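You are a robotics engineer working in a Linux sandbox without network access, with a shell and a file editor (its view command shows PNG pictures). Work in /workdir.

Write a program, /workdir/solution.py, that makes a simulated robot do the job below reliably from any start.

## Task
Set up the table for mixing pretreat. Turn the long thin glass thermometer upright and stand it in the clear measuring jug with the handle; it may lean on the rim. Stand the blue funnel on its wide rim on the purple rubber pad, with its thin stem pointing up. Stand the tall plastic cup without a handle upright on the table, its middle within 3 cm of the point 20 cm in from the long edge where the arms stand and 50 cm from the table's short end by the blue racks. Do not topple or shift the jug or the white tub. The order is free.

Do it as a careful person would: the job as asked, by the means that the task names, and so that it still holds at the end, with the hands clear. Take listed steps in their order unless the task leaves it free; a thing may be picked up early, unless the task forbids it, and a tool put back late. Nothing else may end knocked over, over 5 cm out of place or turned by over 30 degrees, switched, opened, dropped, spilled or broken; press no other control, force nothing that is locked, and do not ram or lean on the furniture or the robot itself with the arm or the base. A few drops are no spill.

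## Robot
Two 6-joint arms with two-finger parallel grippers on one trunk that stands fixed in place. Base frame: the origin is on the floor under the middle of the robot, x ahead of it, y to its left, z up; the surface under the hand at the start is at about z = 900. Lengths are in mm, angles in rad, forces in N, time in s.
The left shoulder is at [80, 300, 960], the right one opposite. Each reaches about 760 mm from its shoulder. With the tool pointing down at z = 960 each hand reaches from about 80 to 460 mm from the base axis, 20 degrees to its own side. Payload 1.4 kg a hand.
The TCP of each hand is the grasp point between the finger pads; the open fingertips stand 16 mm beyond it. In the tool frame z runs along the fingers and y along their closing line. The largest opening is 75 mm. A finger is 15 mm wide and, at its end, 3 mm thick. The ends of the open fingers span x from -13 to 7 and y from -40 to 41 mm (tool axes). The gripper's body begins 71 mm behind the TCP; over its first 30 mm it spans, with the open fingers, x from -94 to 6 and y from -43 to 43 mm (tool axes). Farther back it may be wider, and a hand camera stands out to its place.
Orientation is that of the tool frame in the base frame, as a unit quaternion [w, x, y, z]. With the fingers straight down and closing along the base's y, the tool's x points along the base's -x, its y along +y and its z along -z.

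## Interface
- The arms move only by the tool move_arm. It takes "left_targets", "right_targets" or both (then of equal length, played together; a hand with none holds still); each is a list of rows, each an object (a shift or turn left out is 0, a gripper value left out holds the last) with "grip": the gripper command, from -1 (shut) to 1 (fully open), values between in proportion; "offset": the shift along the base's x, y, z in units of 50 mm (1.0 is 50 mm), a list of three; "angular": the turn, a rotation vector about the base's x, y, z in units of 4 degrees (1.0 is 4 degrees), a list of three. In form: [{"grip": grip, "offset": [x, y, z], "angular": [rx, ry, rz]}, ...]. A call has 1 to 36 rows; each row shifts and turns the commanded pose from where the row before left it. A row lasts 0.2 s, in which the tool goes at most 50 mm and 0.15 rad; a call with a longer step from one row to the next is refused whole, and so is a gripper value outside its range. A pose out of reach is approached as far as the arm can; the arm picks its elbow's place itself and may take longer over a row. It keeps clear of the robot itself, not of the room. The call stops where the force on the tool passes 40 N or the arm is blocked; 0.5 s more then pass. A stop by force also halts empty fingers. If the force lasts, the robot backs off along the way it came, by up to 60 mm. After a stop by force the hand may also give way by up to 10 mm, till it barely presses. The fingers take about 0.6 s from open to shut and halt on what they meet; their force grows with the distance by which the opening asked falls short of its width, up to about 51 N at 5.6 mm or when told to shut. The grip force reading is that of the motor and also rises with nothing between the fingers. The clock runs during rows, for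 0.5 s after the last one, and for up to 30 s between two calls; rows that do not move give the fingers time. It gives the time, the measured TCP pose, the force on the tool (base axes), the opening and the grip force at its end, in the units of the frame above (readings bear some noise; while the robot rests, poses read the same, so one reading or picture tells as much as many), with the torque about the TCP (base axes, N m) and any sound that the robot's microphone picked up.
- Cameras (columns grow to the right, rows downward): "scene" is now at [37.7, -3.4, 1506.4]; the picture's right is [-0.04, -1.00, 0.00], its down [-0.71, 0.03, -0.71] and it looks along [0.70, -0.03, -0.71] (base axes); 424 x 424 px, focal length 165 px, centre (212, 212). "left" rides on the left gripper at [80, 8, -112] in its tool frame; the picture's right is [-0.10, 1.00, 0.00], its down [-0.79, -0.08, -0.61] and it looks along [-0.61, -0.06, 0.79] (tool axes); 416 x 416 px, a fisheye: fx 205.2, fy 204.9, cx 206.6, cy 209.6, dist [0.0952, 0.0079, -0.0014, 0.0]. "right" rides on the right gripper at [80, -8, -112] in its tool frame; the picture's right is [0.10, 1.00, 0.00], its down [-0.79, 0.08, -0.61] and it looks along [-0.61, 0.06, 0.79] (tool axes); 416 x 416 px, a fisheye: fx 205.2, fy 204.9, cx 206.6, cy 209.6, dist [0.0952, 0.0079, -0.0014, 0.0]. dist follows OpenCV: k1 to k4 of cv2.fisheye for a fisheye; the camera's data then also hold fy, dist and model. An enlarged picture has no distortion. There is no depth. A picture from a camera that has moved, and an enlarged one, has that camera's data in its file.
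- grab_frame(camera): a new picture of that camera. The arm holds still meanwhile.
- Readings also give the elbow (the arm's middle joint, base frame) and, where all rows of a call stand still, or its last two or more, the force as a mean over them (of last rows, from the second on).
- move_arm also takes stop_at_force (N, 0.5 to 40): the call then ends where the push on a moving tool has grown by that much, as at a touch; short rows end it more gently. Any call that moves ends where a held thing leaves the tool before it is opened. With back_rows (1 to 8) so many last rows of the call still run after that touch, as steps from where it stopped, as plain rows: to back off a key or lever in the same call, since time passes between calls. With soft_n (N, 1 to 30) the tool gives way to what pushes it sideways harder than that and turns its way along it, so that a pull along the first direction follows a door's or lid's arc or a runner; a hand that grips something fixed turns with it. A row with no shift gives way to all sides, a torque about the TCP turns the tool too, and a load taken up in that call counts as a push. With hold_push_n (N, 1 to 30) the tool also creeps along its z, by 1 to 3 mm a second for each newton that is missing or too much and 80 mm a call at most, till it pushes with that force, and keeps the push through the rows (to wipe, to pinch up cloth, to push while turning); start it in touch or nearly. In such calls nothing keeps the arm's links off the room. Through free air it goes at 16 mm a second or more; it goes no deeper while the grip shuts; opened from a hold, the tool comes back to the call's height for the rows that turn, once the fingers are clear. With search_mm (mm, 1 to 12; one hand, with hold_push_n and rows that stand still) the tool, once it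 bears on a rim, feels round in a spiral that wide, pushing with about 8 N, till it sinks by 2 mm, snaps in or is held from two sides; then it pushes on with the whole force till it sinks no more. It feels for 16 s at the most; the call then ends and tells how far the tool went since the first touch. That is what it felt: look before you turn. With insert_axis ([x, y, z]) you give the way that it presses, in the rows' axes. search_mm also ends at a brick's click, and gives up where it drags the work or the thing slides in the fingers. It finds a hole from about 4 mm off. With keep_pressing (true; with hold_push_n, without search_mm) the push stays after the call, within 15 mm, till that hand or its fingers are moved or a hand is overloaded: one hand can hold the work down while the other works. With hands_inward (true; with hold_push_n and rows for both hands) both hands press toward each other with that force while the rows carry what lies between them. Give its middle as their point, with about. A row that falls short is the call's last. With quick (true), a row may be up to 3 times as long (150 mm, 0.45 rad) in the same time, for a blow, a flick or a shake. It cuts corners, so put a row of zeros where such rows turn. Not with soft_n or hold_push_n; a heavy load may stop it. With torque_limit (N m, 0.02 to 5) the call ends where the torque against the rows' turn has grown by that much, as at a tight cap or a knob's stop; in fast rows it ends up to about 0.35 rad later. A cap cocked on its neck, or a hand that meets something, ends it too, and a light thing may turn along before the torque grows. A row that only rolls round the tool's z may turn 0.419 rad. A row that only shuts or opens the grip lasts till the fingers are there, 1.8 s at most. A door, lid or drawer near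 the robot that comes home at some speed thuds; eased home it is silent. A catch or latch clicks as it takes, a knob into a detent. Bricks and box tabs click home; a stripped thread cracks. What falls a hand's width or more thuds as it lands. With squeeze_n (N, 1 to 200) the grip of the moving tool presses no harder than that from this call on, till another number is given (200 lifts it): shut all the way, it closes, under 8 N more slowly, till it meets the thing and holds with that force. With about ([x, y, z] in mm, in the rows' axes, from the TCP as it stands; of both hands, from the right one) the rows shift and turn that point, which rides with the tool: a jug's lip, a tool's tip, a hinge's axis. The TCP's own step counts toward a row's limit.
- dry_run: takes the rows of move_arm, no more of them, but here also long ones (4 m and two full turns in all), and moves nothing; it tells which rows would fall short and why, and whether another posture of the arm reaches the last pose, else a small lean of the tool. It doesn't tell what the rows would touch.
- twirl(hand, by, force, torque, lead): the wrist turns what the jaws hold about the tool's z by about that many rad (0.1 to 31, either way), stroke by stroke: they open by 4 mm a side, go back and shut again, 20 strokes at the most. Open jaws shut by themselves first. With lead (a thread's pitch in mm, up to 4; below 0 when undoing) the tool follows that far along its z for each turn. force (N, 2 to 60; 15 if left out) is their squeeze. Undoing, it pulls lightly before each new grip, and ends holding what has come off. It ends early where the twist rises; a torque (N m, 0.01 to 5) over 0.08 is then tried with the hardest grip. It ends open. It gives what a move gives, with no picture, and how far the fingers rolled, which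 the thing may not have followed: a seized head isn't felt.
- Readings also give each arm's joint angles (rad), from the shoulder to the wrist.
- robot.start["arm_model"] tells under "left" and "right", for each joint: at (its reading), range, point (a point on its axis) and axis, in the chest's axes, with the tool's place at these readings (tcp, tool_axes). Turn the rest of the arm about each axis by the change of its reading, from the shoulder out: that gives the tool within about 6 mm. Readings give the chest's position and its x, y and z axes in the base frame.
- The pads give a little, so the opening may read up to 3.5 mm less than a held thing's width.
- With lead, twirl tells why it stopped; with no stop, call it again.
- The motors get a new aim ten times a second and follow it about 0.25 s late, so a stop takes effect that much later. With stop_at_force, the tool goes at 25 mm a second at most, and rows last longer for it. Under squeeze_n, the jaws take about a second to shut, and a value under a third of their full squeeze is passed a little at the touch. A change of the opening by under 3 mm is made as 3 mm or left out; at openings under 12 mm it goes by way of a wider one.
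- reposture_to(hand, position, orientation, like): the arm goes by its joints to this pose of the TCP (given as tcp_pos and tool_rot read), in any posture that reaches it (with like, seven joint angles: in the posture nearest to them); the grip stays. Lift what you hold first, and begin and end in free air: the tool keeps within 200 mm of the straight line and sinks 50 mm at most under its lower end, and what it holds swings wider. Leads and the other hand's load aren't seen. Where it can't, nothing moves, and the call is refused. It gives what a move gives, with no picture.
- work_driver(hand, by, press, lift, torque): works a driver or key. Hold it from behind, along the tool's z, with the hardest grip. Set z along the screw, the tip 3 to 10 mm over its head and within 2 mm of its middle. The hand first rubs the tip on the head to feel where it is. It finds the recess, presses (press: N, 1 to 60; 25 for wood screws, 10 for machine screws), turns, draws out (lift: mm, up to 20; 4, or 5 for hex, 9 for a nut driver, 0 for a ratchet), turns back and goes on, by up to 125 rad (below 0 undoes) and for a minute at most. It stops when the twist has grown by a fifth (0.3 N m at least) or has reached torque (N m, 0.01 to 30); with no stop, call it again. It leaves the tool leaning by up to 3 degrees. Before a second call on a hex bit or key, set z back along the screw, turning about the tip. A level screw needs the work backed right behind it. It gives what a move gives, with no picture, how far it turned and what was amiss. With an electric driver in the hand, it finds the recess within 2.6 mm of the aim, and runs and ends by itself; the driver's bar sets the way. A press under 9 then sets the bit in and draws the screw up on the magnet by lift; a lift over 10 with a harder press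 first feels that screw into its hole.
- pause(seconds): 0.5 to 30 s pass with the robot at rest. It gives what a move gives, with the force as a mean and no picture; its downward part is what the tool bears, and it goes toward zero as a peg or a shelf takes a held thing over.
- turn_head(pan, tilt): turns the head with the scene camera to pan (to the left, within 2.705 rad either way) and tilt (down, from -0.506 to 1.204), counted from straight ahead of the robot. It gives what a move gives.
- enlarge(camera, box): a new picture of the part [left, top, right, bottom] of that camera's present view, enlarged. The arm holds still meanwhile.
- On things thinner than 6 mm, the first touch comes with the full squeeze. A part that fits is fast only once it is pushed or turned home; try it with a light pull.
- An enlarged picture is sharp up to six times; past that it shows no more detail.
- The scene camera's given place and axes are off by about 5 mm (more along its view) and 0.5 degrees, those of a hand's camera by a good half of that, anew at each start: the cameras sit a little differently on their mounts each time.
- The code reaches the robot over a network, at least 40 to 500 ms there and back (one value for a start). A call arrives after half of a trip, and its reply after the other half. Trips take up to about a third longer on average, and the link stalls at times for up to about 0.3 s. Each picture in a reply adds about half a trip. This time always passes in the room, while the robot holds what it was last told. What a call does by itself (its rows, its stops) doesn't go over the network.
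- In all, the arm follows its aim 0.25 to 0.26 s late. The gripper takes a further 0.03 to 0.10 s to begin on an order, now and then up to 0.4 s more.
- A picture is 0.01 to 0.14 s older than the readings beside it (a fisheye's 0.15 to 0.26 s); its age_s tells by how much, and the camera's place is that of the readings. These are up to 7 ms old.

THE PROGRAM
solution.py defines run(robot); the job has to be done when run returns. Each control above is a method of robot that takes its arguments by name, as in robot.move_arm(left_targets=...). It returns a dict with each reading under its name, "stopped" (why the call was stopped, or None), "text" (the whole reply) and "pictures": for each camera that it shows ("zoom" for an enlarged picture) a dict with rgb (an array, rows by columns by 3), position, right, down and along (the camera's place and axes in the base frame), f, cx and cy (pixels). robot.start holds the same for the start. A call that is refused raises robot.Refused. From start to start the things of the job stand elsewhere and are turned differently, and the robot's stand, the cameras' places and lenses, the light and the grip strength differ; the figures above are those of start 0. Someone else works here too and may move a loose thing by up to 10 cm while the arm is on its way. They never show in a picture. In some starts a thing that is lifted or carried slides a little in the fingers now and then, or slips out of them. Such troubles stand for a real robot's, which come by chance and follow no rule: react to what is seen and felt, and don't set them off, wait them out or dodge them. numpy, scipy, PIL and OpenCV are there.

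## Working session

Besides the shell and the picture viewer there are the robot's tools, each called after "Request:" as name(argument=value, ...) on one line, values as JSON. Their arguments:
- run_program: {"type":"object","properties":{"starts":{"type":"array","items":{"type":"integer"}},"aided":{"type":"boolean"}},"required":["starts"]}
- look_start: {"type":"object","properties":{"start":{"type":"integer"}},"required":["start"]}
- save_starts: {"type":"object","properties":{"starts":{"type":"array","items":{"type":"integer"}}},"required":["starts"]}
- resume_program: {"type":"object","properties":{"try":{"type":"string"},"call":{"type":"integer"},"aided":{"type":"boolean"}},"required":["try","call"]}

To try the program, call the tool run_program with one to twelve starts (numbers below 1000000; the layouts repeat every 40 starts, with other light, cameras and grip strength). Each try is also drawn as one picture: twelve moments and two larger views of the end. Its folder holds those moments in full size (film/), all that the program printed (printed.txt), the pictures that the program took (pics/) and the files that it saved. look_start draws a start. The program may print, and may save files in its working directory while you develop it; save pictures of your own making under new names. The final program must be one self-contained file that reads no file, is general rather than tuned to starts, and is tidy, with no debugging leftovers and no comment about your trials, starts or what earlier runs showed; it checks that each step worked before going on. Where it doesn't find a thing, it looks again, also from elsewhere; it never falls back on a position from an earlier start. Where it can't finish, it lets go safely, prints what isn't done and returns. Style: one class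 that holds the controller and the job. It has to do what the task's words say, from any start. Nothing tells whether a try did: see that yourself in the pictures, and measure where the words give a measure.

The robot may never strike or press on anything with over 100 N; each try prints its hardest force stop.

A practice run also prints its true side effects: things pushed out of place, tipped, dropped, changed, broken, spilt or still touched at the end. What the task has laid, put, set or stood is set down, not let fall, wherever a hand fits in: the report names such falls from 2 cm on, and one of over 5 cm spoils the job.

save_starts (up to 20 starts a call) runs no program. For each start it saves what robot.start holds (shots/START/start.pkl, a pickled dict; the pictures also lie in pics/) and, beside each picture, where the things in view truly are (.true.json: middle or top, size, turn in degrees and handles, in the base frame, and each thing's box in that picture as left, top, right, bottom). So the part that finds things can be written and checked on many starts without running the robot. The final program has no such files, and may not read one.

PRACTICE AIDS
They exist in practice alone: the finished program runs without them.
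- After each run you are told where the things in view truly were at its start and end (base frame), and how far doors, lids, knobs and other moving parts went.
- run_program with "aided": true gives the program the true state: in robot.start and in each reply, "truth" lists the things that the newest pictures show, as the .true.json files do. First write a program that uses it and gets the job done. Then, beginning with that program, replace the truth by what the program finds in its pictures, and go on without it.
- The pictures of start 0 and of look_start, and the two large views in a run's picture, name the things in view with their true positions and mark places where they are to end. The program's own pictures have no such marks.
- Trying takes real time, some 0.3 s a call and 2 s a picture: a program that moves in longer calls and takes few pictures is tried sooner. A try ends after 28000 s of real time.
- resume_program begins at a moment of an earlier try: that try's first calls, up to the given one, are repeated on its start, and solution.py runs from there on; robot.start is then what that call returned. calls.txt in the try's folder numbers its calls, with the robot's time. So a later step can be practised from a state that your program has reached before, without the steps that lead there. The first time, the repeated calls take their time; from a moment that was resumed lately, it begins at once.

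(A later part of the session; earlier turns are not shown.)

```bash
cd /workdir && cat src/a_head.py && cat src/e_plan.py
```

```text
"""Sets the table for mixing pretreat: thermometer into the jug, funnel onto the pad, cup onto its spot.

Lengths are in mm and angles in radians unless a name or comment says degrees.
"""
import itertools

import cv2
import numpy as np
from scipy.optimize import least_squares, minimize
from scipy.spatial.transform import Rotation

UP = np.array([0.0, 0.0, 1.0])
TABLE_Z = 900.0
TABLE_DEPTH = 766.0
WORK_LENGTH = 1000.0            # of free table, from the short end to the sleeve press
PRESS_TOP = 1045.0
SPOT_IN, SPOT_ALONG = 200.0, 500.0

# Turned things as (radius, height) from the foot up.
PROFILE = {
    'cup': [(35.0, 0.0), (47.0, 136.0), (48.7, 138.5)],
    'funnel': [(57.5, 0.0), (57.5, 4.0), (8.0, 70.0), (5.6, 125.0)],
    'jug': [(50.0, 0.0), (60.0, 145.0)],
    'tub': [(31.0, 0.0), (43.0, 98.0), (47.0, 98.1), (47.0, 108.0)],
}
# The room that they take up, with handle or tab, as cylinders (radius, top).
ENVELOPE = {'cup': [(50, 141)], 'tub': [(49, 110)], 'jug': [(112, 147)],
            'funnel': [(78, 8), (50, 30), (30, 60), (12, 126)]}
JUG_PARTS = [(0, 62), (-42, 32), (87, 26)]      # body, spout and handle as (distance toward the handle, radius)
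# How well an outline has to show to the scene camera, and to a hand's camera.
MIN_MERIT = {'cup': 0.6, 'fallen cup': 0.56, 'jug': 0.58, 'tub': 0.45, 'rod': 0.35}
SIGHT_MERIT = {'cup': 0.38, 'funnel': 0.45, 'rod': 0.45}
GLARE = 263.5                   # a view's brightness from which on the picture is washed out
PAD_SIZE = (150.0, 85.0, 12.0)
CUP_TAPER = np.radians(5.6)     # by which the axis of a cup on its side rises toward the mouth
ROD_LENGTH, ROD_RADIUS, SHAFT_RADIUS = 300.0, 5.0, 4.2
BULB_AT, COLLAR_AT = 8.5, 281.5     # from the thermometer's lower end

SIDE = {'left': 1.0, 'right': -1.0}
JOINT_LOW = np.array([-2.0, -1.51, 0.42, -1.51, -1.51, -2.035])
JOINT_HIGH = np.array([2.0, 2.035, 2.95, 1.51, 1.51, 2.035])
JOINT_RESERVE = np.array([0.1, 0.1, 0.25, 0.16, 0.16, 0.2])  # that a plan should leave to the limits
JOINT_SWAY = np.array([3.0, 3.0, 2.0, 1.0, 1.0, 0.5])        # how much each joint counts in a path's length
JOINT_FRICTION = np.array([0.001, 0.013, 0.010, 0.009, 0.0015, 0.001])
# The independent ways in which the true joint angles stray from their readings, one standard deviation each.
PLAY_MODES = np.radians([[0.5, 0, 0, 0, 0, 0], [0, 2.5, -3.3, 2.8, 0, 0], [0, 0.45, 0.2, 0, 0, 0],
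                         [0, 0, 0, 1.1, 0, 0], [0.35, 0, 0, 0, 1.8, 0], [0, 0, 0, 0, 0, 3.5]])
FLEX = np.array([0, -0.5, 1, -0.5, 0, 0])                    # hardly moves the tool of a stretched arm
WRIST_TO_TCP = np.array([44.0, 0.0, 166.3])
HOME = np.array([1.22, -0.30, 1.20, 1.00, 0.0, 0.0])         # hand high and out to the side
FOLDED = [(-0.45, 1.55, 1.45), (-0.55, 1.35, 1.45)]          # shoulder, elbow and wrist on the way there
LOOKOUT = (0.0, 1.25, 1.4)                                   # and with the hand's camera over the table
MAX_OPENING = 75.0

# The hand as balls (x, y, z, radius) in the tool frame; a finger's y counts from its inner face.
FINGER_BALLS = np.array([(0, 1, 9, 7), (-4, 3, -8, 11), (-12, 6, -27, 18), (-14, 10, -52, 20),
                         (-55, 8, -55, 24)], float)
HAND_BALLS = np.array([(-44, 0, -95, 50), (-44, 0, -135, 40), (-44, 0, -166, 42), (-88, 0, -166, 36),
                       (45, 0, -120, 20), (80, 0, -112, 18)], float)
ARM_RADIUS = 40.0

OPENING = {'cup': 28.0, 'funnel': 50.0, 'rod': 36.0}
SQUEEZE = {'cup': 25.0, 'funnel': 20.0, 'rod': 22.0}
MAY_MOVE = 100.0                # how far someone else may shift a thing
CARRY_LIFT = {'cup': 30.0, 'funnel': 45.0, 'rod': 30.0}     # a funnel that slides down the fingers has to clear the pad
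CARRY_PACE = {'cup': 0.25, 'funnel': 0.6, 'rod': 0.6}       # a tall cup that slips at speed tips over as it lands
ROD_LEAN, ROD_OFF_MIDDLE = np.radians(5.5), 35.0
JUG_FLOOR = 4.0
OVER_JUG = 185.0                # of the thermometer's lower end, from the jug's floor
# A thing that stands too far from the arms' axes for a sure grip is first drawn nearer: with the shut fingers
# as far as these reach, and beyond that with the thermometer as a rake.
FAR = {'cup': 700.0, 'funnel': 752.0}
FINGER_REACH = 772.0
CALM_ELBOW = 0.53               # with a straighter elbow the arm may begin to swing
SWEPT_AT = {'cup': (41.0, 66.0), 'funnel': (7.5, 90.0)}     # radius and height, low enough for it not to tip
STOPOVER_COST = 6.0
MAX_TRANSFERS, MAX_SWEEPS = 12, 16                          # of one thing

THINGS = ('pad', 'rod', 'funnel', 'cup', 'jug', 'tub')
TASKS = {'cup': 'the cup does not stand on its spot', 'funnel': 'the funnel does not stand on the pad',
         'rod': 'the thermometer does not stand in the jug'}


class PretreatTable:
    """Looks at the table, plans one transfer, makes it, and looks again till all three things stand right."""

    class Trouble(Exception):
        """A step didn't work out."""

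    def __init__(self, robot):
        self.robot = robot
        self.mishaps = self.Trouble, robot.Refused, ValueError      # the last from a fit that breaks down
        self.reading = robot.start
        self.aim = {hand: self.read_pose(hand) for hand in SIDE}    # the commanded poses
        self.play = {hand: np.zeros(6) for hand in SIDE}            # true joint angles less their readings
        self.head_error = np.zeros(6)
        self.head_tilt = self.lens = self.corner = self.inward = None
        self.handle = None                                          # the ways that the jug's handle may point
        self.scene, self.last_seen = {}, {}                         # the things' places, now and at earlier looks
        self.laid = {name: [] for name in TASKS}                    # the places that each thing was brought to
        self.missed = {name: [] for name in TASKS}                  # and where a hand's camera didn't make it out
        self.sweep_limit = dict.fromkeys(FAR, FINGER_REACH)         # how far off the fingers still get beside a thing
        self.grips, self.grip_costs = {}, {}
        for name, grips in (('cup', self.cup_grips()), ('funnel', self.funnel_grips()), ('rod', self.rod_grips())):
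            self.grips[name], self.grip_costs[name] = (np.array(column) for column in zip(*grips))
        self.mistrust = {(name, hand): np.zeros(len(grips)) for name, grips in self.grips.items() for hand in SIDE}

    # ------------------------------------------------------------------ grips
    # A grip is the tool's pose in the thing's own frame; each comes with a cost that is low for a sure one.

    def facing(self, tilt):
        """The tool pointing along x and down by that many degrees, closing sideways, its camera underneath."""
        return self.turn(1, np.radians(90.0 + tilt))

    def cup_grips(self):
        """The cup is wider than the jaws open, so it is pinched by its wall, one finger inside the rim."""
        for side, tilt in itertools.product((1, -1), (15, 18, 22, 26, 32, 40, 50, 60, 70)):
            slope = np.tan(np.radians(tilt))
            depth = min(17.0, 30 * slope)
            corner = [(depth / slope - min(depth * slope, 13)) / 2, 0, -depth]
            wall = self.shift([0, side * 47.3, 140]) @ self.turn(0, -side * np.radians(5))
            pose = wall @ self.shift(corner) @ self.facing(tilt) @ self.shift([-6.5, 0, -16])
            yield pose, (17 - depth) ** 2 / 8 + abs(tilt - 45) / 60

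    def funnel_grips(self):
        """The funnel is taken by its stem."""
        for tilt, short in itertools.product((0, 4, 8, 14, 22, 32, 45, 60, 75), (2, 9)):
            height = 106 + max(0, 10 - tilt)
            pose = self.shift([0, 0, height]) @ self.facing(tilt) @ self.shift([0, 0, -short])
            yield pose, abs(tilt - 30) / 30 + (short / 4) ** 2

    def rod_grips(self):
        """The thermometer is taken from above, with the fingertips down on the table."""
        choices = (45, 90, 150, 205, 230, 255), (40, 50, 62, 75, 90, 103), (-8, 0, 8), (0, np.pi)
        for at, tilt, lean, flip in itertools.product(*choices):
            sine, cosine = np.sin(np.radians(tilt)), np.cos(np.radians(tilt))
            beyond = 16 - (ROD_RADIUS - 0.5 - 6.5 * abs(cosine)) / sine
            pose = (self.shift([at, 0, 0]) @ self.turn(0, np.radians(lean)) @ self.turn(2, flip)
                    @ self.facing(tilt) @ self.shift([0, 0, -beyond]))
            yield pose, ((tilt - 90) / 25) ** 2 + abs(lean) / 6 + ((at - 190) / 75) ** 2

    def swung(self, grip, angle):
        """The grip once the thermometer's bulb has swung that far away from the hand, about the jaws' closing line."""
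        return grip @ self.shift([0, 0, 12]) @ self.turn(1, np.sign(grip[1, 1]) * angle) @ self.shift([0, 0, -12])

    def frames_at(self, name, place):
        """The frames that a thing can be given at a place on the table; a turned thing can face any way."""
        if not isinstance(place, tuple):
            return self.shift(place) @ self.turn(2, np.radians(np.arange(-120.0, 121.0, 5.0)))
        yaw, tilt = np.arctan2(place[1][1], place[1][0]), np.arccos(place[1][2])
        frame = self.shift(place[0]) @ self.turn(2, yaw)
        if name == 'rod':
            return frame[None]
        return frame @ self.turn(1, tilt) @ self.turn(2, np.radians(np.arange(0.0, 360.0, 7.5)) - yaw)

    def frames_in_jug(self, jug):
        """The frames of the thermometer standing in the jug, leaning a little toward the nearest part of the rim."""
        toward, spin = (a.ravel() for a in np.meshgrid(np.arange(8) * np.pi / 4, np.arange(24) * np.pi / 12))
        return (self.shift(jug + JUG_FLOOR * UP) @ self.turn(2, toward) @ self.shift([ROD_OFF_MIDDLE, 0, 0])
                @ self.turn(1, ROD_LEAN - np.pi / 2) @ self.turn(0, spin))

    def approach(self, name, hand, pose, grip):
        """Where the open hand waits before it takes a thing at that pose, and where it goes after letting go."""
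        if name == 'cup':
            return pose @ self.shift(28 * grip[..., 2, :3] - 14 * UP)
        if name == 'funnel':
            return self.shift(6 * UP) @ pose @ self.shift([0, 0, -42])
        return self.drawn_back(hand, pose, 40, 10)

    def lifted(self, name, hand, pose):
        return self.drawn_back(hand, pose, CARRY_LIFT[name], 0.4 * CARRY_LIFT[name])

    def key_poses(self, name, hand, frames, grips, in_jug):
        """The tool at a thing, with the fingers withdrawn from it, and with the thing lifted."""
        at = frames @ grips
        if in_jug:
            inward = -ROD_OFF_MIDDLE * self.unit(frames[..., :3, 0] * [1, 1, 0])
            return at, at @ self.shift([0, 0, -85]), self.shift(inward + OVER_JUG * UP) @ at
        return at, self.approach(name, hand, at, grips), self.lifted(name, hand, at)

    def effort(self, hand, q, cylinders, opening):
        """The cost of each series of postures (q by step, series and joint); inf where the arm lacks reach or room."""
        costs, reached = np.full(q.shape[1], np.inf), ~np.isnan(q).any((0, 2))
        q = q[:, reached]
        gap = self.clearance(hand, q, cylinders, opening).min(0)
        strain = self.strain(q).max(0).sum(-1)
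        twist = np.maximum(0.8 - q[0, :, 2], 0) + q[0, :, 4] ** 2 + 0.1 * q[0, :, 5] ** 2
        costs[reached] = np.where(gap > 6, (np.maximum(30 - gap, 0) / 12) ** 2 + strain + twist, np.inf)
        return costs

    def rate(self, name, hand, frames, grips, cylinders, in_jug=False):
        """For each grip, the cost of using it in the best of the frames (inf if in none), and that frame."""
        costs, poses = np.full((len(grips), len(frames)), np.inf), frames @ grips[:, None]
        usable = ~np.isnan(self.joints_for(hand, poses)[..., 0])
        if name == 'rod' and not in_jug:        # it may overhang, but the fingertips need the table under them
            usable &= self.edge_gap((poses @ self.shift([0, 0, 16]))[..., :3, 3]) > 4
        if name == 'cup':                       # no finger fits under one that lies
            usable &= poses[..., 2, 3] > TABLE_Z + 40
        g, f = np.nonzero(usable)
        q = np.stack([self.joints_for(hand, pose) for pose in self.key_poses(name, hand, frames[f], grips[g], in_jug)])
        costs[g, f] = self.effort(hand, q, cylinders, OPENING[name])
        return costs.min(1), frames[costs.argmin(1)]

    # ------------------------------------------------------------------ planning
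    # A transfer names a thing, a hand, a grip, the thing's frames 'from' and 'to', and its new place.
    # A place is a foot on the table; for the thermometer, the pad and what is askew it is a point and a direction.

    def room_for(self, name, place, scene, *skip):
        """How much room a thing has at a place on the table."""
        balls = self.body_balls(name)
        centres = self.apply(self.frames_at(name, place)[0], balls[:, :3])
        to_edge = np.inf if 'pad' in skip else self.edge_gap(centres).min()
        return min(self.gaps(centres, balls[:, 3], self.obstacles(scene, name, *skip)), to_edge)

    def destination(self, name, scene):
        """Where a thing is to end, or None while that place is taken."""
        if name == 'rod':
            return (scene['jug'], UP) if 'jug' in scene else None
        if name == 'funnel':
            free = 'pad' in scene and self.room_for(name, scene['pad'][0], scene, 'pad') > 0
            return scene['pad'][0] if free else None
        spot = self.on_table(SPOT_IN, SPOT_ALONG)
        nearby = [spot] + list(spot + 12 * self.heading(np.arange(8) * np.pi / 4))
        return next((place for place in nearby if self.room_for(name, place, scene) > 10), None)

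    def stopovers(self, name, scene):
        """Free places where a thing can be set down for a new grip or for the other hand, the handiest first."""
        if name == 'rod':
            ways = self.heading(np.arange(12) * np.pi / 6)
            places = [(p + ROD_RADIUS * UP - 200 * way, way) for p in self.grid(60, 60) for way in ways]
            costs = [np.linalg.norm(held - self.mount('right')) + 0.5 * np.linalg.norm(held - self.mount('left'))
                     - 80 * way @ self.heading(self.bearing('right', held))
                     for held, way in ((end + 220 * way, way) for end, way in places)]
        else:
            places = self.grid(85, 45)
            costs = [sum(abs(np.linalg.norm(p - self.mount(hand)) - 520) for hand in SIDE)
                     + 0.3 * np.linalg.norm(p - self.origin(scene[name])) for p in places]
        order = np.argsort(costs + 75 * np.array([self.brink(name, place) for place in places]))
        return (places[k] for k in order if self.room_for(name, places[k], scene) > 35)

    def brink(self, name, place):
        """A cost for a place so near the table's edge that the thing could go over if it slipped there."""
        middle = place[0] + ROD_LENGTH / 2 * place[1] if name == 'rod' else place
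        return max(115 - self.edge_gap(middle), 0) / 25

    @staticmethod
    def stands(name, place):
        """Whether this is the thermometer, and upright."""
        return name == 'rod' and place[1][2] > 0.5

    @staticmethod
    def askew(name, place):
        """Whether this is a turned thing that doesn't stand straight."""
        return name in PROFILE and isinstance(place, tuple)

    @staticmethod
    def origin(place):
        return place[0] if isinstance(place, tuple) else place

    def site(self, name, place, scene):
        """The rating of every grip of either hand on a thing at that place."""
        in_jug = self.stands(name, place)
        frames = self.frames_in_jug(place[0]) if in_jug else self.frames_at(name, place)
        cylinders = self.obstacles(scene, name)
        return {hand: self.rate(name, hand, frames, self.grips[name], cylinders, in_jug) for hand in SIDE}

    def transfers(self, name, source, target, place):
        """The cheapest transfer of each hand between two rated sites."""
        options = []
        for hand in SIDE:
            costs = source[hand][0] + target[hand][0] + self.grip_costs[name] + self.mistrust[name, hand]
            k = costs.argmin()
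            options.append({'cost': costs[k], 'name': name, 'hand': hand, 'number': k, 'grip': self.grips[name][k],
                            'from': source[hand][1][k], 'to': target[hand][1][k], 'place': place})
        return sorted((t for t in options if np.isfinite(t['cost'])), key=lambda t: t['cost'])

    def load(self, name, grip):
        """A held thing as balls in the tool frame."""
        balls = self.body_balls(name)
        return np.c_[self.apply(np.linalg.inv(grip), balls[:, :3]), balls[:, 3]]

    def carry_path(self, transfer, scene):
        """Joint angles from the lifted thing to above its new place, or None."""
        name, hand, grip = transfer['name'], transfer['hand'], transfer['grip']
        start = self.key_poses(name, hand, transfer['from'], grip, False)[2]
        end = self.key_poses(name, hand, transfer['to'], grip, self.stands(name, transfer['place']))[2]
        cylinders, load = self.obstacles(scene, name), self.load(name, grip)
        if name == 'rod' or self.askew(name, scene[name]):
            return self.low_path(hand, self.joints_for(hand, start), self.joints_for(hand, end), cylinders, load)
        return self.level_path(hand, start, end, cylinders, load)

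    def toll(self, transfer, scene):
        """What the ways to, with and from the thing add to a transfer's cost; inf where one of them is blocked.

        A transfer with no place is a rake, whose way is sought once the thermometer is in the hand.
        """
        name, hand, grip = transfer['name'], transfer['hand'], transfer['grip']
        if transfer['place'] is None:
            return 0.0
        in_jug = self.stands(name, transfer['place'])
        after = {**scene, name: transfer['place']}
        for frame, things, standing in ((transfer['from'], scene, False), (transfer['to'], after, in_jug)):
            waiting = self.joints_for(hand, self.key_poses(name, hand, frame, grip, standing)[1])
            if self.free_path(hand, self.home(hand), waiting, self.obstacles(things), OPENING[name]) is None:
                return np.inf
        path = self.carry_path(transfer, scene)
        if path is None:
            return np.inf
        rise = 0.0 if in_jug else np.ptp(self.tool_pose(hand, path)[:, 2, 3])
        return rise / 40 + (name == 'cup') * (rise / 25) ** 2

    def route(self, name, scene, target, place):
        """The cost of bringing a thing to a rated site, directly or by way of a stopover, and the first transfer."""
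        source, best = self.site(name, scene[name], scene), (np.inf, None)
        for direct in self.transfers(name, source, target, place):
            if direct['cost'] < best[0]:
                best = min(best, (direct['cost'] + self.toll(direct, scene), direct), key=lambda route: route[0])
        ends_reached = all(any(np.isfinite(site[hand][0]).any() for hand in SIDE) for site in (source, target))
        if best[0] < STOPOVER_COST + 3 or not ends_reached:
            return best
        routes = []
        for stop in itertools.islice(self.stopovers(name, scene), 60):
            middle, repeats = self.site(name, stop, scene), sum(np.allclose(stop, used) for used in self.laid[name])
            extra = STOPOVER_COST + self.brink(name, stop) + 4 * repeats
            legs = zip(self.transfers(name, source, middle, stop), self.transfers(name, middle, target, place)[:1])
            routes += [(first['cost'] + second['cost'] + extra, first, second) for first, second in legs]
            if len(routes) > 8:
                break
        for cost, first, second in sorted(routes, key=lambda route: route[0])[:4]:
            if cost < best[0]:
                cost += self.toll(first, scene)
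            if cost < best[0]:
                cost += self.toll(second, {**scene, name: first['place']})
            if cost < best[0]:
                best = cost, first
        return best

    def best_order(self, names, scene, known):
        """The cost of the best order in which to place these things (100 for each left out), and its first transfer."""
        if names not in known:
            options = [(100.0 * len(names), None)]
            for name in names:
                place = self.destination(name, scene)
                if place is None:
                    continue
                cost, first = self.route(name, scene, self.site(name, place, scene), place)
                if np.isfinite(cost):
                    rest = tuple(n for n in names if n != name)
                    after = self.best_order(rest, {**scene, name: place}, known)[0]
                    options.append((cost + after + 0.5 * len(rest) * (name == 'rod'), first))
            known[names] = min(options, key=lambda option: option[0])
        return known[names]

    def next_transfer(self, names):
        """The transfer to make now, or None.

        Where things are in the way, it makes do with less room round the jug, or sets one aside, even a placed one.
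        """
        options = [self.best_order(names, self.scene, {})]
        if options[0][0] >= 100 and self.handle is None and 'jug' in self.scene:
            self.handle = self.find_handle(self.view_round(self.scene['jug'], 150, 145), self.scene['jug'])
            return self.next_transfer(names)
        for name in (*names, *(name for name in ('cup', 'funnel') if self.is_done(name))):
            if min(cost for cost, _ in options) < 100:
                break
            source = self.site(name, self.scene[name], self.scene)
            places = list(itertools.islice(self.stopovers(name, self.scene), 120))
            asides = (t for place in places[::8]
                      for t in self.transfers(name, source, self.site(name, place, self.scene), place)[:1])
            unplaced = names if name in names else (*names, name)
            for first in itertools.islice((t for t in asides if np.isfinite(self.toll(t, self.scene))), 5):
                after = self.best_order(unplaced, {**self.scene, name: first['place']}, {})[0]
                options.append((first['cost'] + STOPOVER_COST + after, first))
                if after < 100:
                    break
        return min(options, key=lambda option: option[0])[1]

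    def descents(self, hand, grip, swing):
        """Ways to lay down a thermometer that has swung in the fingers: its frame, its last grip and the joint angles.

        It comes down aslant on its bulb, so that the table turns it back in the fingers.
        """
        cylinders, balls, shares = self.obstacles(self.scene, 'rod'), self.body_balls('rod'), np.linspace(1, 0, 7)
        ways = self.turn(2, np.arange(24) * np.pi / 12) @ self.shift([-200, 0, ROD_RADIUS])
        frames = np.concatenate(self.shift(self.grid(40, 40))[:, None] @ ways)
        centres = self.apply(frames, balls[:, :3])
        rooms = np.minimum(self.gaps(centres, balls[:, 3], cylinders), self.edge_gap(centres).min(1))
        frames, rooms, options = frames[rooms > 15], rooms[rooms > 15], []
        for slope, rest in itertools.product(np.radians((10, 25, 45)), np.radians((0, 15))):
            grips = self.swung(grip, rest + shares * (swing - rest))
            poses = frames @ (self.shift(np.outer(35 * shares, UP)) @ self.turn(1, -slope * shares) @ grips)[:, None]
            q = self.joints_for(hand, np.concatenate([poses, self.approach('rod', hand, poses[-1:], grip)]))
            costs = self.effort(hand, q, cylinders, OPENING['rod']) + np.maximum(60 - rooms, 0) / 15
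            options += [(costs[k], frames[k], grips[-1], q[:-1, k]) for k in costs.argsort()[:2] if costs[k] < np.inf]
        return [option[1:] for option in sorted(options, key=lambda option: option[0])]

    def sweep_poses(self, name, hand, side, slant, overlap):
        """Poses of shut fingers that come beside a thing and push it sideways and nearer; and where it ends."""
        (radius, height), foot, stroke = SWEPT_AT[name], self.scene[name], 2.0 * overlap - 14
        drawn = overlap - 0.8 * stroke
        track = np.array([(-60, -16), (overlap, -10), (overlap, 1), (drawn, stroke), (drawn - 60, stroke - 20)])
        frame = self.shift(foot) @ self.turn(2, self.bearing(hand, foot) + side * slant)
        tips = self.shift(np.c_[track[:, 0], side * (track[:, 1] - radius), np.full(len(track), height)])
        poses = frame @ tips @ self.facing(5) @ self.turn(2, side * np.pi / 2) @ self.shift([-7, 0, -16])
        return poses, self.apply(frame, stroke * np.array([[-0.33, side, 0]]))[0]

    def best_sweep(self, name, hand, sides):
        """The sweep that brings a thing the most nearer and leaves it room, with a calm arm if possible; or None."""
        cylinders, foot, options = self.obstacles(self.scene, name), self.scene[name], []
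        for side, slant, overlap in itertools.product(sides, np.radians(np.arange(-9, 20, 3)), range(14, 46, 2)):
            poses, place = self.sweep_poses(name, hand, side, slant, overlap)
            q = self.joints_for(hand, poses)
            if not np.isnan(q).any() and self.clearance(hand, q, cylinders, 0).min() > 8:
                room = min(self.room_for(name, p, self.scene) for p in (place, (foot + place) / 2))
                gain = np.linalg.norm(foot - self.mount(hand)) - np.linalg.norm(place - self.mount(hand))
                if room > 10 and gain > 2:
                    worth = gain * min(room + 20, 70) / (1 + self.brink(name, place))
                    worth *= 1.0 if (q - self.play[hand])[:, 2].min() > CALM_ELBOW else 0.5
                    options.append({'worth': worth, 'name': name, 'hand': hand, 'side': side, 'poses': poses})
        return max(options, key=lambda sweep: sweep['worth'], default=None)

    def far_ones(self, names, margin):
        """Those of these things that stand too far off for a sure grip, by more than the margin."""
        return tuple(name for name in names if name in FAR and not self.askew(name, self.scene[name])
                     and self.remoteness(self.scene[name])[0] > FAR[name] + margin)

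    def next_sweep(self, names):
        """A sweep for one of these things that stands too far off, or None."""
        for name in self.far_ones(names, 0):
            distance, hand = self.remoteness(self.scene[name])
            sweep = self.best_sweep(name, hand, (1, -1)) if distance < self.sweep_limit[name] else None
            if sweep is not None:
                return sweep
        return None

    def rakes(self, name, hand):
        """Ways for the level thermometer to slide in slanted behind a thing, draw it nearer and back off.

        Gives the thermometer's frames on the way, a cost that falls with the gain, and where the thing ends.
        """
        (radius, height), foot = SWEPT_AT[name], self.scene[name]
        scene = {other: place for other, place in self.scene.items() if other != 'rod'}
        balls, cylinders = self.body_balls('rod'), self.obstacles(scene, name, 'rod')
        ends = [self.turn(2, np.pi), self.shift([-ROD_LENGTH, 0, 0])]
        for side, slant, stroke in itertools.product((1, -1), np.radians((25, 35, 45, 55)), (50, 90, 130)):
            frame, drawn = self.shift(foot) @ self.turn(2, self.bearing(hand, foot) + side * slant), 0.27 * stroke
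            tips = np.array([(-70, -35), (45, -35), (45, -5), (45 - drawn, stroke - 5), (25 - drawn, stroke - 40)])
            track = frame @ self.shift(np.c_[tips[:, 0], side * (tips[:, 1] - radius), np.full(len(tips), height)])
            passed = np.array([(-drawn, stroke, 0), (0, stroke, 0), (-drawn / 2, stroke / 2, 0)])
            places = self.apply(frame, passed * [1, side, 1])
            room = min(self.room_for(name, place, scene, 'rod') for place in places)
            if room > 12 and self.gaps(self.apply(track @ ends[0], balls[:, :3]), balls[:, 3], cylinders).min() > 25:
                cost = (max(self.remoteness(places[0])[0] - FAR[name], -20) / 12 + max(40 - room, 0) / 10
                        + 2 * self.brink(name, places[0]))
                for end, spin in itertools.product(ends, np.radians((-90, -75, -60, 60, 75, 90))):
                    yield track @ end @ self.turn(0, spin), cost, places[0]

    def rate_rakes(self, name, hand, grips):
        """For each grip on the thermometer, the cost of the best rake (inf if there is none), and that rake."""
        rakes, costs = list(self.rakes(name, hand)), [np.full(len(grips), np.inf)]
        cylinders = self.obstacles(self.scene, 'rod')
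        for track, cost, _ in rakes:
            costs.append(cost + self.effort(hand, self.joints_for(hand, track[:, None] @ grips), cylinders, 10))
        return np.min(costs, 0), [[None, *rakes][k] for k in np.argmin(costs, 0)]

    def next_rake(self, names):
        """A transfer in which the thermometer rakes one of these things nearer, or is laid ready for that; or None."""
        for name in names:
            target = {hand: self.rate_rakes(name, hand, self.grips['rod']) for hand in SIDE}
            first = self.route('rod', self.scene, target, None)[1]
            if first is not None and first['place'] is None:
                return {**first, 'raked': name, 'place': self.scene['rod'], 'to': first['from']}
            if first is not None:
                return first
        return None
```

```bash
cd /workdir && ls dev && cat dev/trace.py && cat dev/build.sh && cat src/d_kin.py
```

```text
all.py
base.py
build.sh
exp_9.py
exp_head.py
exp_head2.py
exp_stretch.py
fit.py
hook_carry.py
hook_edge.py
hook_knock.py
hook_lay.py
hook_resume.py
hook_swing.py
job.py
job_old.py
kin0.py
lg.sh
mont.py
pl.sh
reach.py
s1.py
s2.py
sm.py
stuck
stuck.png
sub.py
t1.py
t10.py
t11.py
t12.py
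t13.py
t2.py
t20.py
t21.py
t22.py
t23.py
t24.py
t25.py
t26.py
t27.py
t28.py
t29.py
t3.py
t30.py
t31.py
t32.py
t33.py
t34.py
t35.py
t36.py
t37.py
t38.py
t39.py
t4.py
t40.py
t41.py
t42.py
t43.py
t43_after.txt
t43_before.txt
t44.pkl
t44.py
t45.py
t5.py
t50.py
t51.py
t52.py
t53.py
t54.py
t55.py
t56.py
t56_a.txt
t56_b.txt
t57.py
t58.py
t59.py
t6.py
t60.py
t61.py
t62.py
t63.py
t64.py
t65.py
t66.py
t67.py
t68.py
t69.py
t70.py
trace.py
traced_048.py
traced_next.py
v.png
v1.png
v4017.png
v5022.png
v5022b.png
v5024.png
v6019.png
v6019b.png
v6050.png
v6054.png
var63.py
vend.png
views.py
vis.py
vsw.png
x_carry.py
x_pinch.py
x_rel.py
x_roll.py


import pickle, copy, time as _time
_STATES = []
np.set_printoptions(precision=1, suppress=True, linewidth=200)
_LOG = []; _VIEWS = []
def log(*a): _LOG.append(' '.join(str(x) for x in a))
class Spy:
    def __init__(s, r): s._r = r; s.n = 0; s.truth = {}
    def __getattr__(s, k):
        v = getattr(s._r, k)
        if k in ('start', 'Refused'): return v
        def f(**kw):
            s.n += 1; o = v(**kw)
            if o.get('truth'): s.truth.update({t['name']: t for t in o['truth']})
            return o
        return f
NAMES = {'cup': 'plastic cup', 'funnel': 'funnel', 'rod': 'lab thermometer', 'jug': 'measuring jug', 'pad': 'rubber pad'}
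_JOINTS = []
class Traced(PretreatTable):
    fits = []
    def command(s, h, poses, pace):
        q0 = s.read_joints(h); super().command(h, poses, pace); p = s.play[h]; s.play[h] = 0 * p; _JOINTS.append((s.robot.n, h, q0, s.joints_for(h, s.aim[h]), s.read_joints(h), s.reading[h + '_contact_force'], s.width(h))); s.play[h] = p
    def tr(s, n):
        t = s.robot.truth.get(NAMES[n]); return '' if t is None else 'TRUE %s y%s t%s z%s' % (t['centre'], t.get('yaw'), t.get('tilt'), t.get('foot_top_z'))
    def L(s, *a): log('#%d %.0fs' % (s.robot.n, s.reading['clock']), *a)
    def survey(s):
        super().survey(); s.L('SURVEY', {k: (v if isinstance(v, np.ndarray) else np.hstack([v[0], 100 * v[1]])).round().astype(int).tolist() for k, v in s.scene.items()}, [n for n in TASKS if s.is_done(n)])
    def make(s, t):
        g = t['grip']; s.L('MAKE', t['name'], t['hand'], 'cost %.1f tilt %.0f' % (t['cost'], np.degrees(np.arcsin(-g[2, 2]))), g[:3, 3], 'to', np.hstack(t['place'])); super().make(t)
    def draw_nearer(s, t):
        s.L('SWEEP', t['name'], t['hand'], t['side'], 'worth %.0f' % (t['worth'] / 70), 'D %.0f' % np.hypot(*(s.scene[t['name']] - s.mount(t['hand']))[:2])); super().draw_nearer(t)
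    def view_from(s, h, b):
        v = super().view_from(h, b); s.L('  gauge', h, np.degrees(s.play[h]), (np.array(s.fit[1]) * 100).round()); return v
    def revise(s, t):
        a = t['number']; super().revise(t); s.L('  REVISE', a, t['number'], 'cost %.1f' % t['cost'])
    def best_fit(s, view, outlines, starts, model, *a):
        x, m = super().best_fit(view, outlines, starts, model, *a); s.fit = x, m; s.fits.append((x, m))
        _VIEWS.append((s.robot.n, (view['rgb'] - 12).clip(0, 255).astype(np.uint8), view['hidden'], np.vstack([s.project(v, p) for v, p, _ in model(x, x)]))); return x, m
    def fit_marks(s, view, marks, spread, *a):
        x, lee, m = super().fit_marks(view, marks, spread, *a); s.fit = x, m; s.seen = m
        if view['dist'] is None: _VIEWS.append((s.robot.n, (view['rgb'] - 12).clip(0, 255).astype(np.uint8), view['hidden'], s.project(view, np.vstack([marks(x), marks(0 * x)]))))
        return x, lee, m
    def sight_turned(s, h, n, d):
        a = s.true_pose(h); r = super().sight_turned(h, n, d); x, m = s.fit
        s.L('  sight', np.degrees(s.strayed(h, x[:6])), x[6:], (np.array(m) * 100).round(), 'tcp moves', (s.tool_pose(h, s.read_joints(h) + s.strayed(h, x[:6])) - a)[:3, 3], s.tr(n)); return r
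    def sight_rod(s, h, d):
        a = s.true_pose(h); r = super().sight_rod(h, d); x, m = s.fit
        p = s.play[h] if r is None else r[0]; s.L('  sight', np.degrees(p), 'NONE' if r is None else (r[1][0] - s.scene['rod'][0])[:2], s.seen, (np.array(m) * 100).round(), 'tcp moves', (s.tool_pose(h, s.read_joints(h) + p) - a)[:3, 3], s.tr('rod')); return r
    def sight_held(s, h, n, g):
        s.fits = []; r = super().sight_held(h, n, g); f = s.true_pose(h) @ np.linalg.inv(g if r is None else r)
        s.L('  held', *[np.r_[x[:3], np.degrees(x[3:]), 100 * m[0]].round().astype(int) for x, m in s.fits], r is not None, 'foot', f[:3, 3], 'tilt %.0f' % np.degrees(np.arccos(f[2, 2])), 'w', s.width(h), s.tr(n)); return r
    def sight_again(s, n, h):
        a = s.scene[n]; r = super().sight_again(n, h); s.L('  %s at' % n, s.scene[n][:2], s.scene[n][:2] - a[:2], s.tr(n)); return r
    def sight_swing(s, h, g):
        r = super().sight_swing(h, g); s.L('  swing %.0f' % np.degrees(r), s.tr('rod')); return r
    def lay_swung(s, t):
        s.L('  LAY SWUNG'); r = super().lay_swung(t); s.L('  laid', r); return r
    def rake(s, t):
        s.L('  RAKE', t['raked']); super().rake(t); s.L('  raked to', s.scene[t['raked']])
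    def sight_held_rod(s, h, g, j):
        r = super().sight_held_rod(h, g, j); x, m = s.fit; f = s.true_pose(h) @ np.linalg.inv(r[0])
        s.L('  rod', x[:3], np.degrees(x[3:]), r[1], 'end-jug', f[:3, 3] - s.scene['jug'], 'way', f[:2, 0] * 100, 'mid', f[:3, 3] + 150 * f[:3, 0], s.tr('rod')[:27]); return r
    def settle(s, h, p, *a):
        n = s.robot.n; super().settle(h, p, *a); s.L('    settle', p[:3, 3], 'err', (s.true_pose(h) - p)[:3, 3], 'calls', s.robot.n - n, )
    def touch_down(s, h, p):
        n = s.robot.n; r = super().touch_down(h, p); s.L('    touch', r, p[:3, 3], 'err', (s.true_pose(h) - p)[:3, 3], 'calls', s.robot.n - n); return r
    def shut(s, h, f):
        super().shut(h, f); s.L('  shut w', s.width(h), s.reading[h + '_gripper_force'])
    def hand_view(s, h):
        v = super().hand_view(h); _STATES.append((s.robot.n, h, dict(v, rgb=v['rgb'].astype(np.float16)), copy.deepcopy({k: getattr(s, k) for k in ('scene', 'play', 'corner', 'inward')}), {k: x for k, x in s.reading.items() if k != 'pictures'})); return v
    def recover(s, t):
        s.L('RECOVER', s.reading['stopped'], [l for l in s.reading['text'].split('\n') if 'reach' in l]); super().recover(t)
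def print(*a, _p=print):
    log('PRINT', *a); _p(*a)
def run(robot, job=None):
    try: (job or Traced.run)(Traced(Spy(robot)))
    finally:
        open('log.txt', 'w').write('\n'.join(_LOG) + '\n'); pickle.dump(_VIEWS, open('views.pkl', 'wb')); pickle.dump(_JOINTS, open('joints.pkl', 'wb')); pickle.dump(_STATES, open('states.pkl', 'wb'))
cd /workdir; cat src/a_head.py src/b_optics.py src/c_find.py src/d_kin.py src/e_plan.py src/f_move.py src/g_look.py src/h_job.py > dev/job.py; cat dev/job.py "$@" > solution.py; python3 -m py_compile solution.py
    # ------------------------------------------------------------------ poses and kinematics

    @staticmethod
    def turn(axis, angle):
        """Poses (4 x 4) that turn about the x, y or z axis (0, 1 or 2)."""
        pose = np.tile(np.eye(4), (*np.shape(angle), 1, 1))
        i, j = (axis + 1) % 3, (axis + 2) % 3
        pose[..., i, i] = pose[..., j, j] = np.cos(angle)
        pose[..., j, i] = np.sin(angle)
        pose[..., i, j] = -pose[..., j, i]
        return pose

    @staticmethod
    def shift(offset):
        """Poses (4 x 4) that only shift."""
        pose = np.tile(np.eye(4), (*np.shape(offset)[:-1], 1, 1))
        pose[..., :3, 3] = offset
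        return pose

    @staticmethod
    def apply(pose, points):
        return points @ np.swapaxes(pose[..., :3, :3], -1, -2) + pose[..., None, :3, 3]

    @staticmethod
    def mount(hand):
        """Where the arm's first axis meets the height of its shoulder."""
        return np.array([60.0, 300.0 * SIDE[hand], 960.0])

    @staticmethod
    def home(hand):
        return HOME * [SIDE[hand], 1, 1, 1, 1, 1]

    def bearing(self, hand, points):
        offset = points - self.mount(hand)
        return np.arctan2(offset[..., 1], offset[..., 0])

    def remoteness(self, point):
        """How far the point is from the first axis of the nearer arm, and which arm that is."""
        return min((np.hypot(*(point - self.mount(hand))[:2]), hand) for hand in SIDE)

    def links(self, hand, q):
        """The poses of elbow, forearm's end, wrist centre and tool for these joint angles."""
        shoulder = self.shift(self.mount(hand)) @ self.turn(2, q[..., 0]) @ self.shift([20, 0, 0])
        elbow = shoulder @ self.turn(1, q[..., 1]) @ self.shift([0, 0, 264])
        forearm = elbow @ self.turn(1, q[..., 2]) @ self.shift([-60, 0, 245])
        wrist = forearm @ self.turn(1, q[..., 3]) @ self.shift([0, 0, 74])
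        tool = wrist @ self.turn(0, q[..., 4]) @ self.turn(2, q[..., 5]) @ self.shift(WRIST_TO_TCP)
        return elbow, forearm, wrist, tool

    def tool_pose(self, hand, q):
        return self.links(hand, q)[-1]

    def joints_for(self, hand, pose):
        """Joint angles that give these tool poses; NaN where there are none."""
        wrist = pose[..., :3, 3] - pose[..., :3, :3] @ WRIST_TO_TCP
        base = self.bearing(hand, wrist)
        local = self.turn(2, -base) @ pose
        pitch = (np.arctan2(local[..., 0, 2], local[..., 2, 2]) + np.pi / 4) % (2 * np.pi) - np.pi / 4
        wrist = wrist - self.mount(hand)
        out = np.hypot(wrist[..., 0], wrist[..., 1]) - 20 - 74 * np.sin(pitch)
        up = wrist[..., 2] - 74 * np.cos(pitch)
        forearm = np.hypot(60, 245)
        bend = np.arccos(np.clip((out ** 2 + up ** 2 - 264 ** 2 - forearm ** 2) / (2 * 264 * forearm), -1, 1))
        shoulder = np.arctan2(out, up) - np.arctan2(forearm * np.sin(bend), 264 + forearm * np.cos(bend))
        elbow = bend + np.arctan2(60, 245)
        q = np.stack([base, shoulder, elbow, pitch - shoulder - elbow, -np.arcsin(np.clip(local[..., 1, 2], -1, 1)),
                      np.arctan2(local[..., 1, 0], local[..., 1, 1])], -1)
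        readings = q - self.play[hand]
        allowed = ((readings >= JOINT_LOW) & (readings <= JOINT_HIGH)).all(-1) & (bend > 0)
        return np.where(allowed[..., None], q, np.nan)

    @staticmethod
    def strain(q):
        """A cost for each joint that rises as it comes near a limit."""
        return 3 * np.maximum(1 - np.minimum(q - JOINT_LOW, JOINT_HIGH - q) / JOINT_RESERVE, 0) ** 1.5

    def drawn_back(self, hand, pose, up, back):
        """The pose raised, and drawn back toward the arm's own axis."""
        return self.shift(up * UP - back * self.heading(self.bearing(hand, pose[..., :3, 3]))) @ pose

    # ------------------------------------------------------------------ keeping clear

    def cylinders_of(self, name, place):
        """A thing as upright cylinders (x, y, radius, bottom, top); a leaning thermometer overhangs to any side."""
        if name == 'pad':
            return np.array([(*(place[0] + k * place[1])[:2], 54, 0, place[0][2]) for k in (-42, 0, 42)])
        if self.stands(name, place):
            tiers = (105, 0), (115 + 35 * np.hypot(*place[1][:2]), TABLE_Z + 200)
            return np.array([(*place[0][:2], radius, bottom, TABLE_Z + ROD_LENGTH + 5) for radius, bottom in tiers])
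        if name == 'rod':
            return np.array([(*(place[0] + k * place[1])[:2], 14, 0, TABLE_Z + 13) for k in np.linspace(8, 292, 11)])
        if name == 'cup' and self.askew(name, place):
            return np.array([(*(place[0] + k * place[1] + side * np.cross(place[1], UP))[:2], 28, 0, TABLE_Z + 100)
                             for k in (15, 50, 85, 120) for side in (-24, 24)])
        if name == 'jug' and self.handle is not None:
            return np.array([(*(place + k * way)[:2], radius, 0, place[2] + 147)
                             for k, radius in JUG_PARTS for way in self.handle])
        foot, axis = place if self.askew(name, place) else (place, UP)
        return np.array([(*(foot + 0.8 * top * axis)[:2], radius, 0, foot[2] + top + radius * np.hypot(*axis[:2]))
                         for radius, top in ENVELOPE[name]])

    def obstacles(self, scene, *skip):
        """The trunk, the press and a scene's things as cylinders; what doesn't show counts where it last was."""
        press = self.on_table(0, WORK_LENGTH + 9000)
        places = {**self.last_seen, **scene}
        things = [self.cylinders_of(name, place) for name, place in places.items() if name not in skip]
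        return np.vstack([(0, 0, 70, 0, 1600), (*press[:2], 9000, 0, PRESS_TOP), *things])

    @staticmethod
    def body_balls(name):
        """A thing of the job as balls (x, y, z, radius) in its own frame."""
        if name == 'rod':
            return np.array([(x, 0, 0, 6) for x in np.linspace(5, ROD_LENGTH - 5, 15)])
        around = np.linspace(0, 2 * np.pi, 10, endpoint=False)
        rings = {'cup': [(28, 8, 8), (20, 60, 22), (24, 118, 25)], 'funnel': [(68, 8, 8), (30, 20, 18)]}[name]
        return np.array([(r * np.cos(a), r * np.sin(a), z, size) for r, z, size in rings for a in around])

    @staticmethod
    def gaps(centres, radii, cylinders):
        """The least distance of each set of balls from the cylinders; below zero where they overlap."""
        beside = np.hypot(centres[..., :1] - cylinders[:, 0], centres[..., 1:2] - cylinders[:, 1]) - cylinders[:, 2]
        beyond = np.maximum(cylinders[:, 3] - centres[..., 2:], centres[..., 2:] - cylinders[:, 4])
        distance = np.hypot(np.maximum(beside, 0), np.maximum(beyond, 0)) + np.minimum(np.maximum(beside, beyond), 0)
        return (distance.min(-1) - radii).min(-1)

    def clearance(self, hand, q, cylinders, opening, load=None):
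        """The least gap that arm, hand and load (balls in the tool frame) leave to the things and the table."""
        elbow, forearm, wrist, tool = self.links(hand, q)
        fingers = FINGER_BALLS + [0, opening / 2, 0, 0]
        balls = np.vstack([fingers, fingers * [1, -1, 1, 1], HAND_BALLS] + ([] if load is None else [load]))
        arm = [elbow + (forearm - elbow) * k for k in (0, 0.25, 0.5, 0.75, 1)] + [(forearm + wrist) / 2]
        centres = np.concatenate([self.apply(tool, balls[:, :3]), np.stack(arm, -3)[..., :3, 3]], -2)
        radii = np.append(balls[:, 3], [ARM_RADIUS] * len(arm))
        over_table = centres[..., 2] - radii - TABLE_Z + 5
        over_table[..., [0, 1, len(fingers), len(fingers) + 1]] += 30
        over_table[..., 2 * len(fingers) + len(HAND_BALLS):len(balls)] += 15
        return np.minimum(self.gaps(centres, radii, cylinders), over_table.min(-1))

    def clearest(self, hand, paths, cylinders, opening, load=None):
        """The first of these paths (arrays of joint angles) that keeps well clear, else the best clear one, or None."""
        best, best_gap = None, -8.0
        for path in paths:
            if not np.isnan(path).any():
                gaps = self.clearance(hand, path, cylinders, opening, load)
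                moves = np.diff(self.tool_pose(hand, path)[:, :3, 3], axis=0)
                travel = np.append(0, np.linalg.norm(moves, axis=1).cumsum())
                needed = np.minimum(np.minimum(gaps[0] + 0.1 * travel, gaps[-1] + 0.1 * (travel[-1] - travel)) - 4, 22)
                if (gaps >= needed).all():
                    return path
                if gaps.min() > 4 and (gaps - needed).min() > best_gap:
                    best, best_gap = path, (gaps - needed).min()
        return best

    @staticmethod
    def through(stops, step):
        """Points at most about one step apart on the straight lines through the stops."""
        legs = [np.linspace(a, b, int(np.nan_to_num(np.abs((b - a) / step).max())) + 2)[1:]
                for a, b in zip(stops, stops[1:])]
        return np.vstack([stops[0], *legs])

    def free_path(self, hand, start, end, cylinders, opening, load=None):
        """Joint angles from start to end, by way of higher poses where the direct way isn't clear."""
        def escapes(q):
            pose = self.tool_pose(hand, q)
            ways = [self.joints_for(hand, self.drawn_back(hand, pose, up, back))
                    for up, back in ((50, 20), (100, 50), (30, 90), (170, 90), (100, 0))]
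            return [[]] + [[way] for way in ways if not np.isnan(way[0])]

        def length(stops):
            return (np.abs(np.diff(stops, axis=0)) * JOINT_SWAY).sum() + 0.2 * len(stops)

        high = [np.array([base, *shape, *wrist]) for base in (start[0], end[0], start[0] + 0.5, start[0] - 0.5)
                for shape in (HOME[1:4], LOOKOUT, (0.3, 0.6, 1.2), (0.2, 0.9, 0.6))
                for wrist in (start[4:], end[4:])]
        middles = [[]] + [[q] for q in high] + [[q, np.append(end[0], q[1:])] for q in high[:8]]
        options = [[start, *a, *b, *c, end] for a, b, c in itertools.product(escapes(start), middles, escapes(end))]
        options.sort(key=length)
        return self.clearest(hand, (self.through(stops, 0.04) for stops in options), cylinders, opening, load)

    def low_path(self, hand, start, end, cylinders, load):
        """Joint angles from start to end that keep the load low and well over the table, in case it slips; or None."""
        def risk(q):
            middle = self.apply(self.tool_pose(hand, q), load[:, :3]).mean(-2)
            height = middle[..., 2] - TABLE_Z
            overhang = np.maximum(80 + height / 2 - self.edge_gap(middle), 0)
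            tight = np.maximum(55 - self.clearance(hand, q, cylinders, 10, load), 0)
            return 0.3 + (height / 100) ** 2 + (overhang / 30) ** 2 + (tight / 8) ** 2 + self.strain(q).sum(-1)

        def toil(bends):
            """The path's squared steps, weighed by their risk, and how that sum changes with each bend."""
            q = guess + tents @ bends.reshape(-1, 6)
            risks, moves = risk(q + 1e-4 * np.eye(7, 6, -1)[:, None]), np.diff(q, axis=0) * JOINT_SWAY
            weights, squares = risks[0, 1:] + risks[0, :-1], (moves ** 2).sum(1)
            slopes = ((risks[1:] - risks[0]).T[1:-1] / 1e-4 * (squares[1:] + squares[:-1])[:, None]
                      - 2 * JOINT_SWAY * np.diff(weights[:, None] * moves, axis=0))
            return weights @ squares, (tents[1:-1].T @ slopes).ravel()

        if np.isnan([start, end]).any():
            return None
        plain = self.free_path(hand, start, end, cylinders, 10, load)
        guess = self.through([start, end], 0.04) if plain is None else plain
        tents = np.maximum(1 - np.abs(np.linspace(0, 12, len(guess))[:, None] - np.arange(1, 12)), 0)
        fit = minimize(toil, np.zeros(6 * tents.shape[1]), jac=True, method='L-BFGS-B', options={'maxiter': 100})
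        low, high = JOINT_LOW + self.play[hand], JOINT_HIGH + self.play[hand]
        bent = self.through(np.clip(guess + tents @ fit.x.reshape(-1, 6), low, high), 0.04)
        return self.clearest(hand, [path for path in (bent, plain) if path is not None], cylinders, 10, load)

    def level_path(self, hand, start, end, cylinders, load):
        """Joint angles between two poses that differ by a turn about the vertical: as low and short as is clear."""
        a, b = start[:3, 3], end[:3, 3]
        turned = end[:3, :3] @ start[:3, :3].T
        twist = np.arctan2(turned[1, 0], turned[0, 0]) - self.bearing(hand, b) + self.bearing(hand, a)
        roll = self.joints_for(hand, start)[5] - self.joints_for(hand, end)[5]
        twist = (twist - roll + np.pi) % (2 * np.pi) - np.pi + roll

        def path(up, via):
            level = max(a[2], b[2]) + up
            over_a, over_b = (self.drawn_back(hand, pose, level - pose[2, 3], 0.5 * (level - pose[2, 3]))[:3, 3]
                              for pose in (start, end))
            middle = [] if via is None else [(*via[:2], level, twist / 2)]
            stops = np.array([(*a, 0), (*over_a, 0), *middle, (*over_b, twist), (*b, twist)])
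            track = self.through(stops, np.array([15, 15, 15, 0.06]))
            angles = self.bearing(hand, track[:, :3]) - self.bearing(hand, a) + track[:, 3]
            return self.joints_for(hand, self.shift(track[:, :3]) @ self.turn(2, angles) @ self.shift(-a) @ start)

        vias = sorted(self.grid(70, 50), key=lambda p: np.linalg.norm((p - a)[:2]) + np.linalg.norm((p - b)[:2]))
        paths = (path(up, via) for up in (0, 13, 25, 50, 80, 125, 150) for via in [None, *vias[:50]])
        return self.clearest(hand, paths, cylinders, 10, load)

    def grid(self, margin, step, reach=700):
        """Points on the free part of the table that one of the hands comes near."""
        points = self.on_table(*np.meshgrid(np.arange(margin, TABLE_DEPTH - margin, step),
                                            np.arange(margin, WORK_LENGTH - margin, step))).reshape(-1, 3)
        return points[np.min([np.linalg.norm(points - self.mount(hand), axis=1) for hand in SIDE], axis=0) < reach]
```

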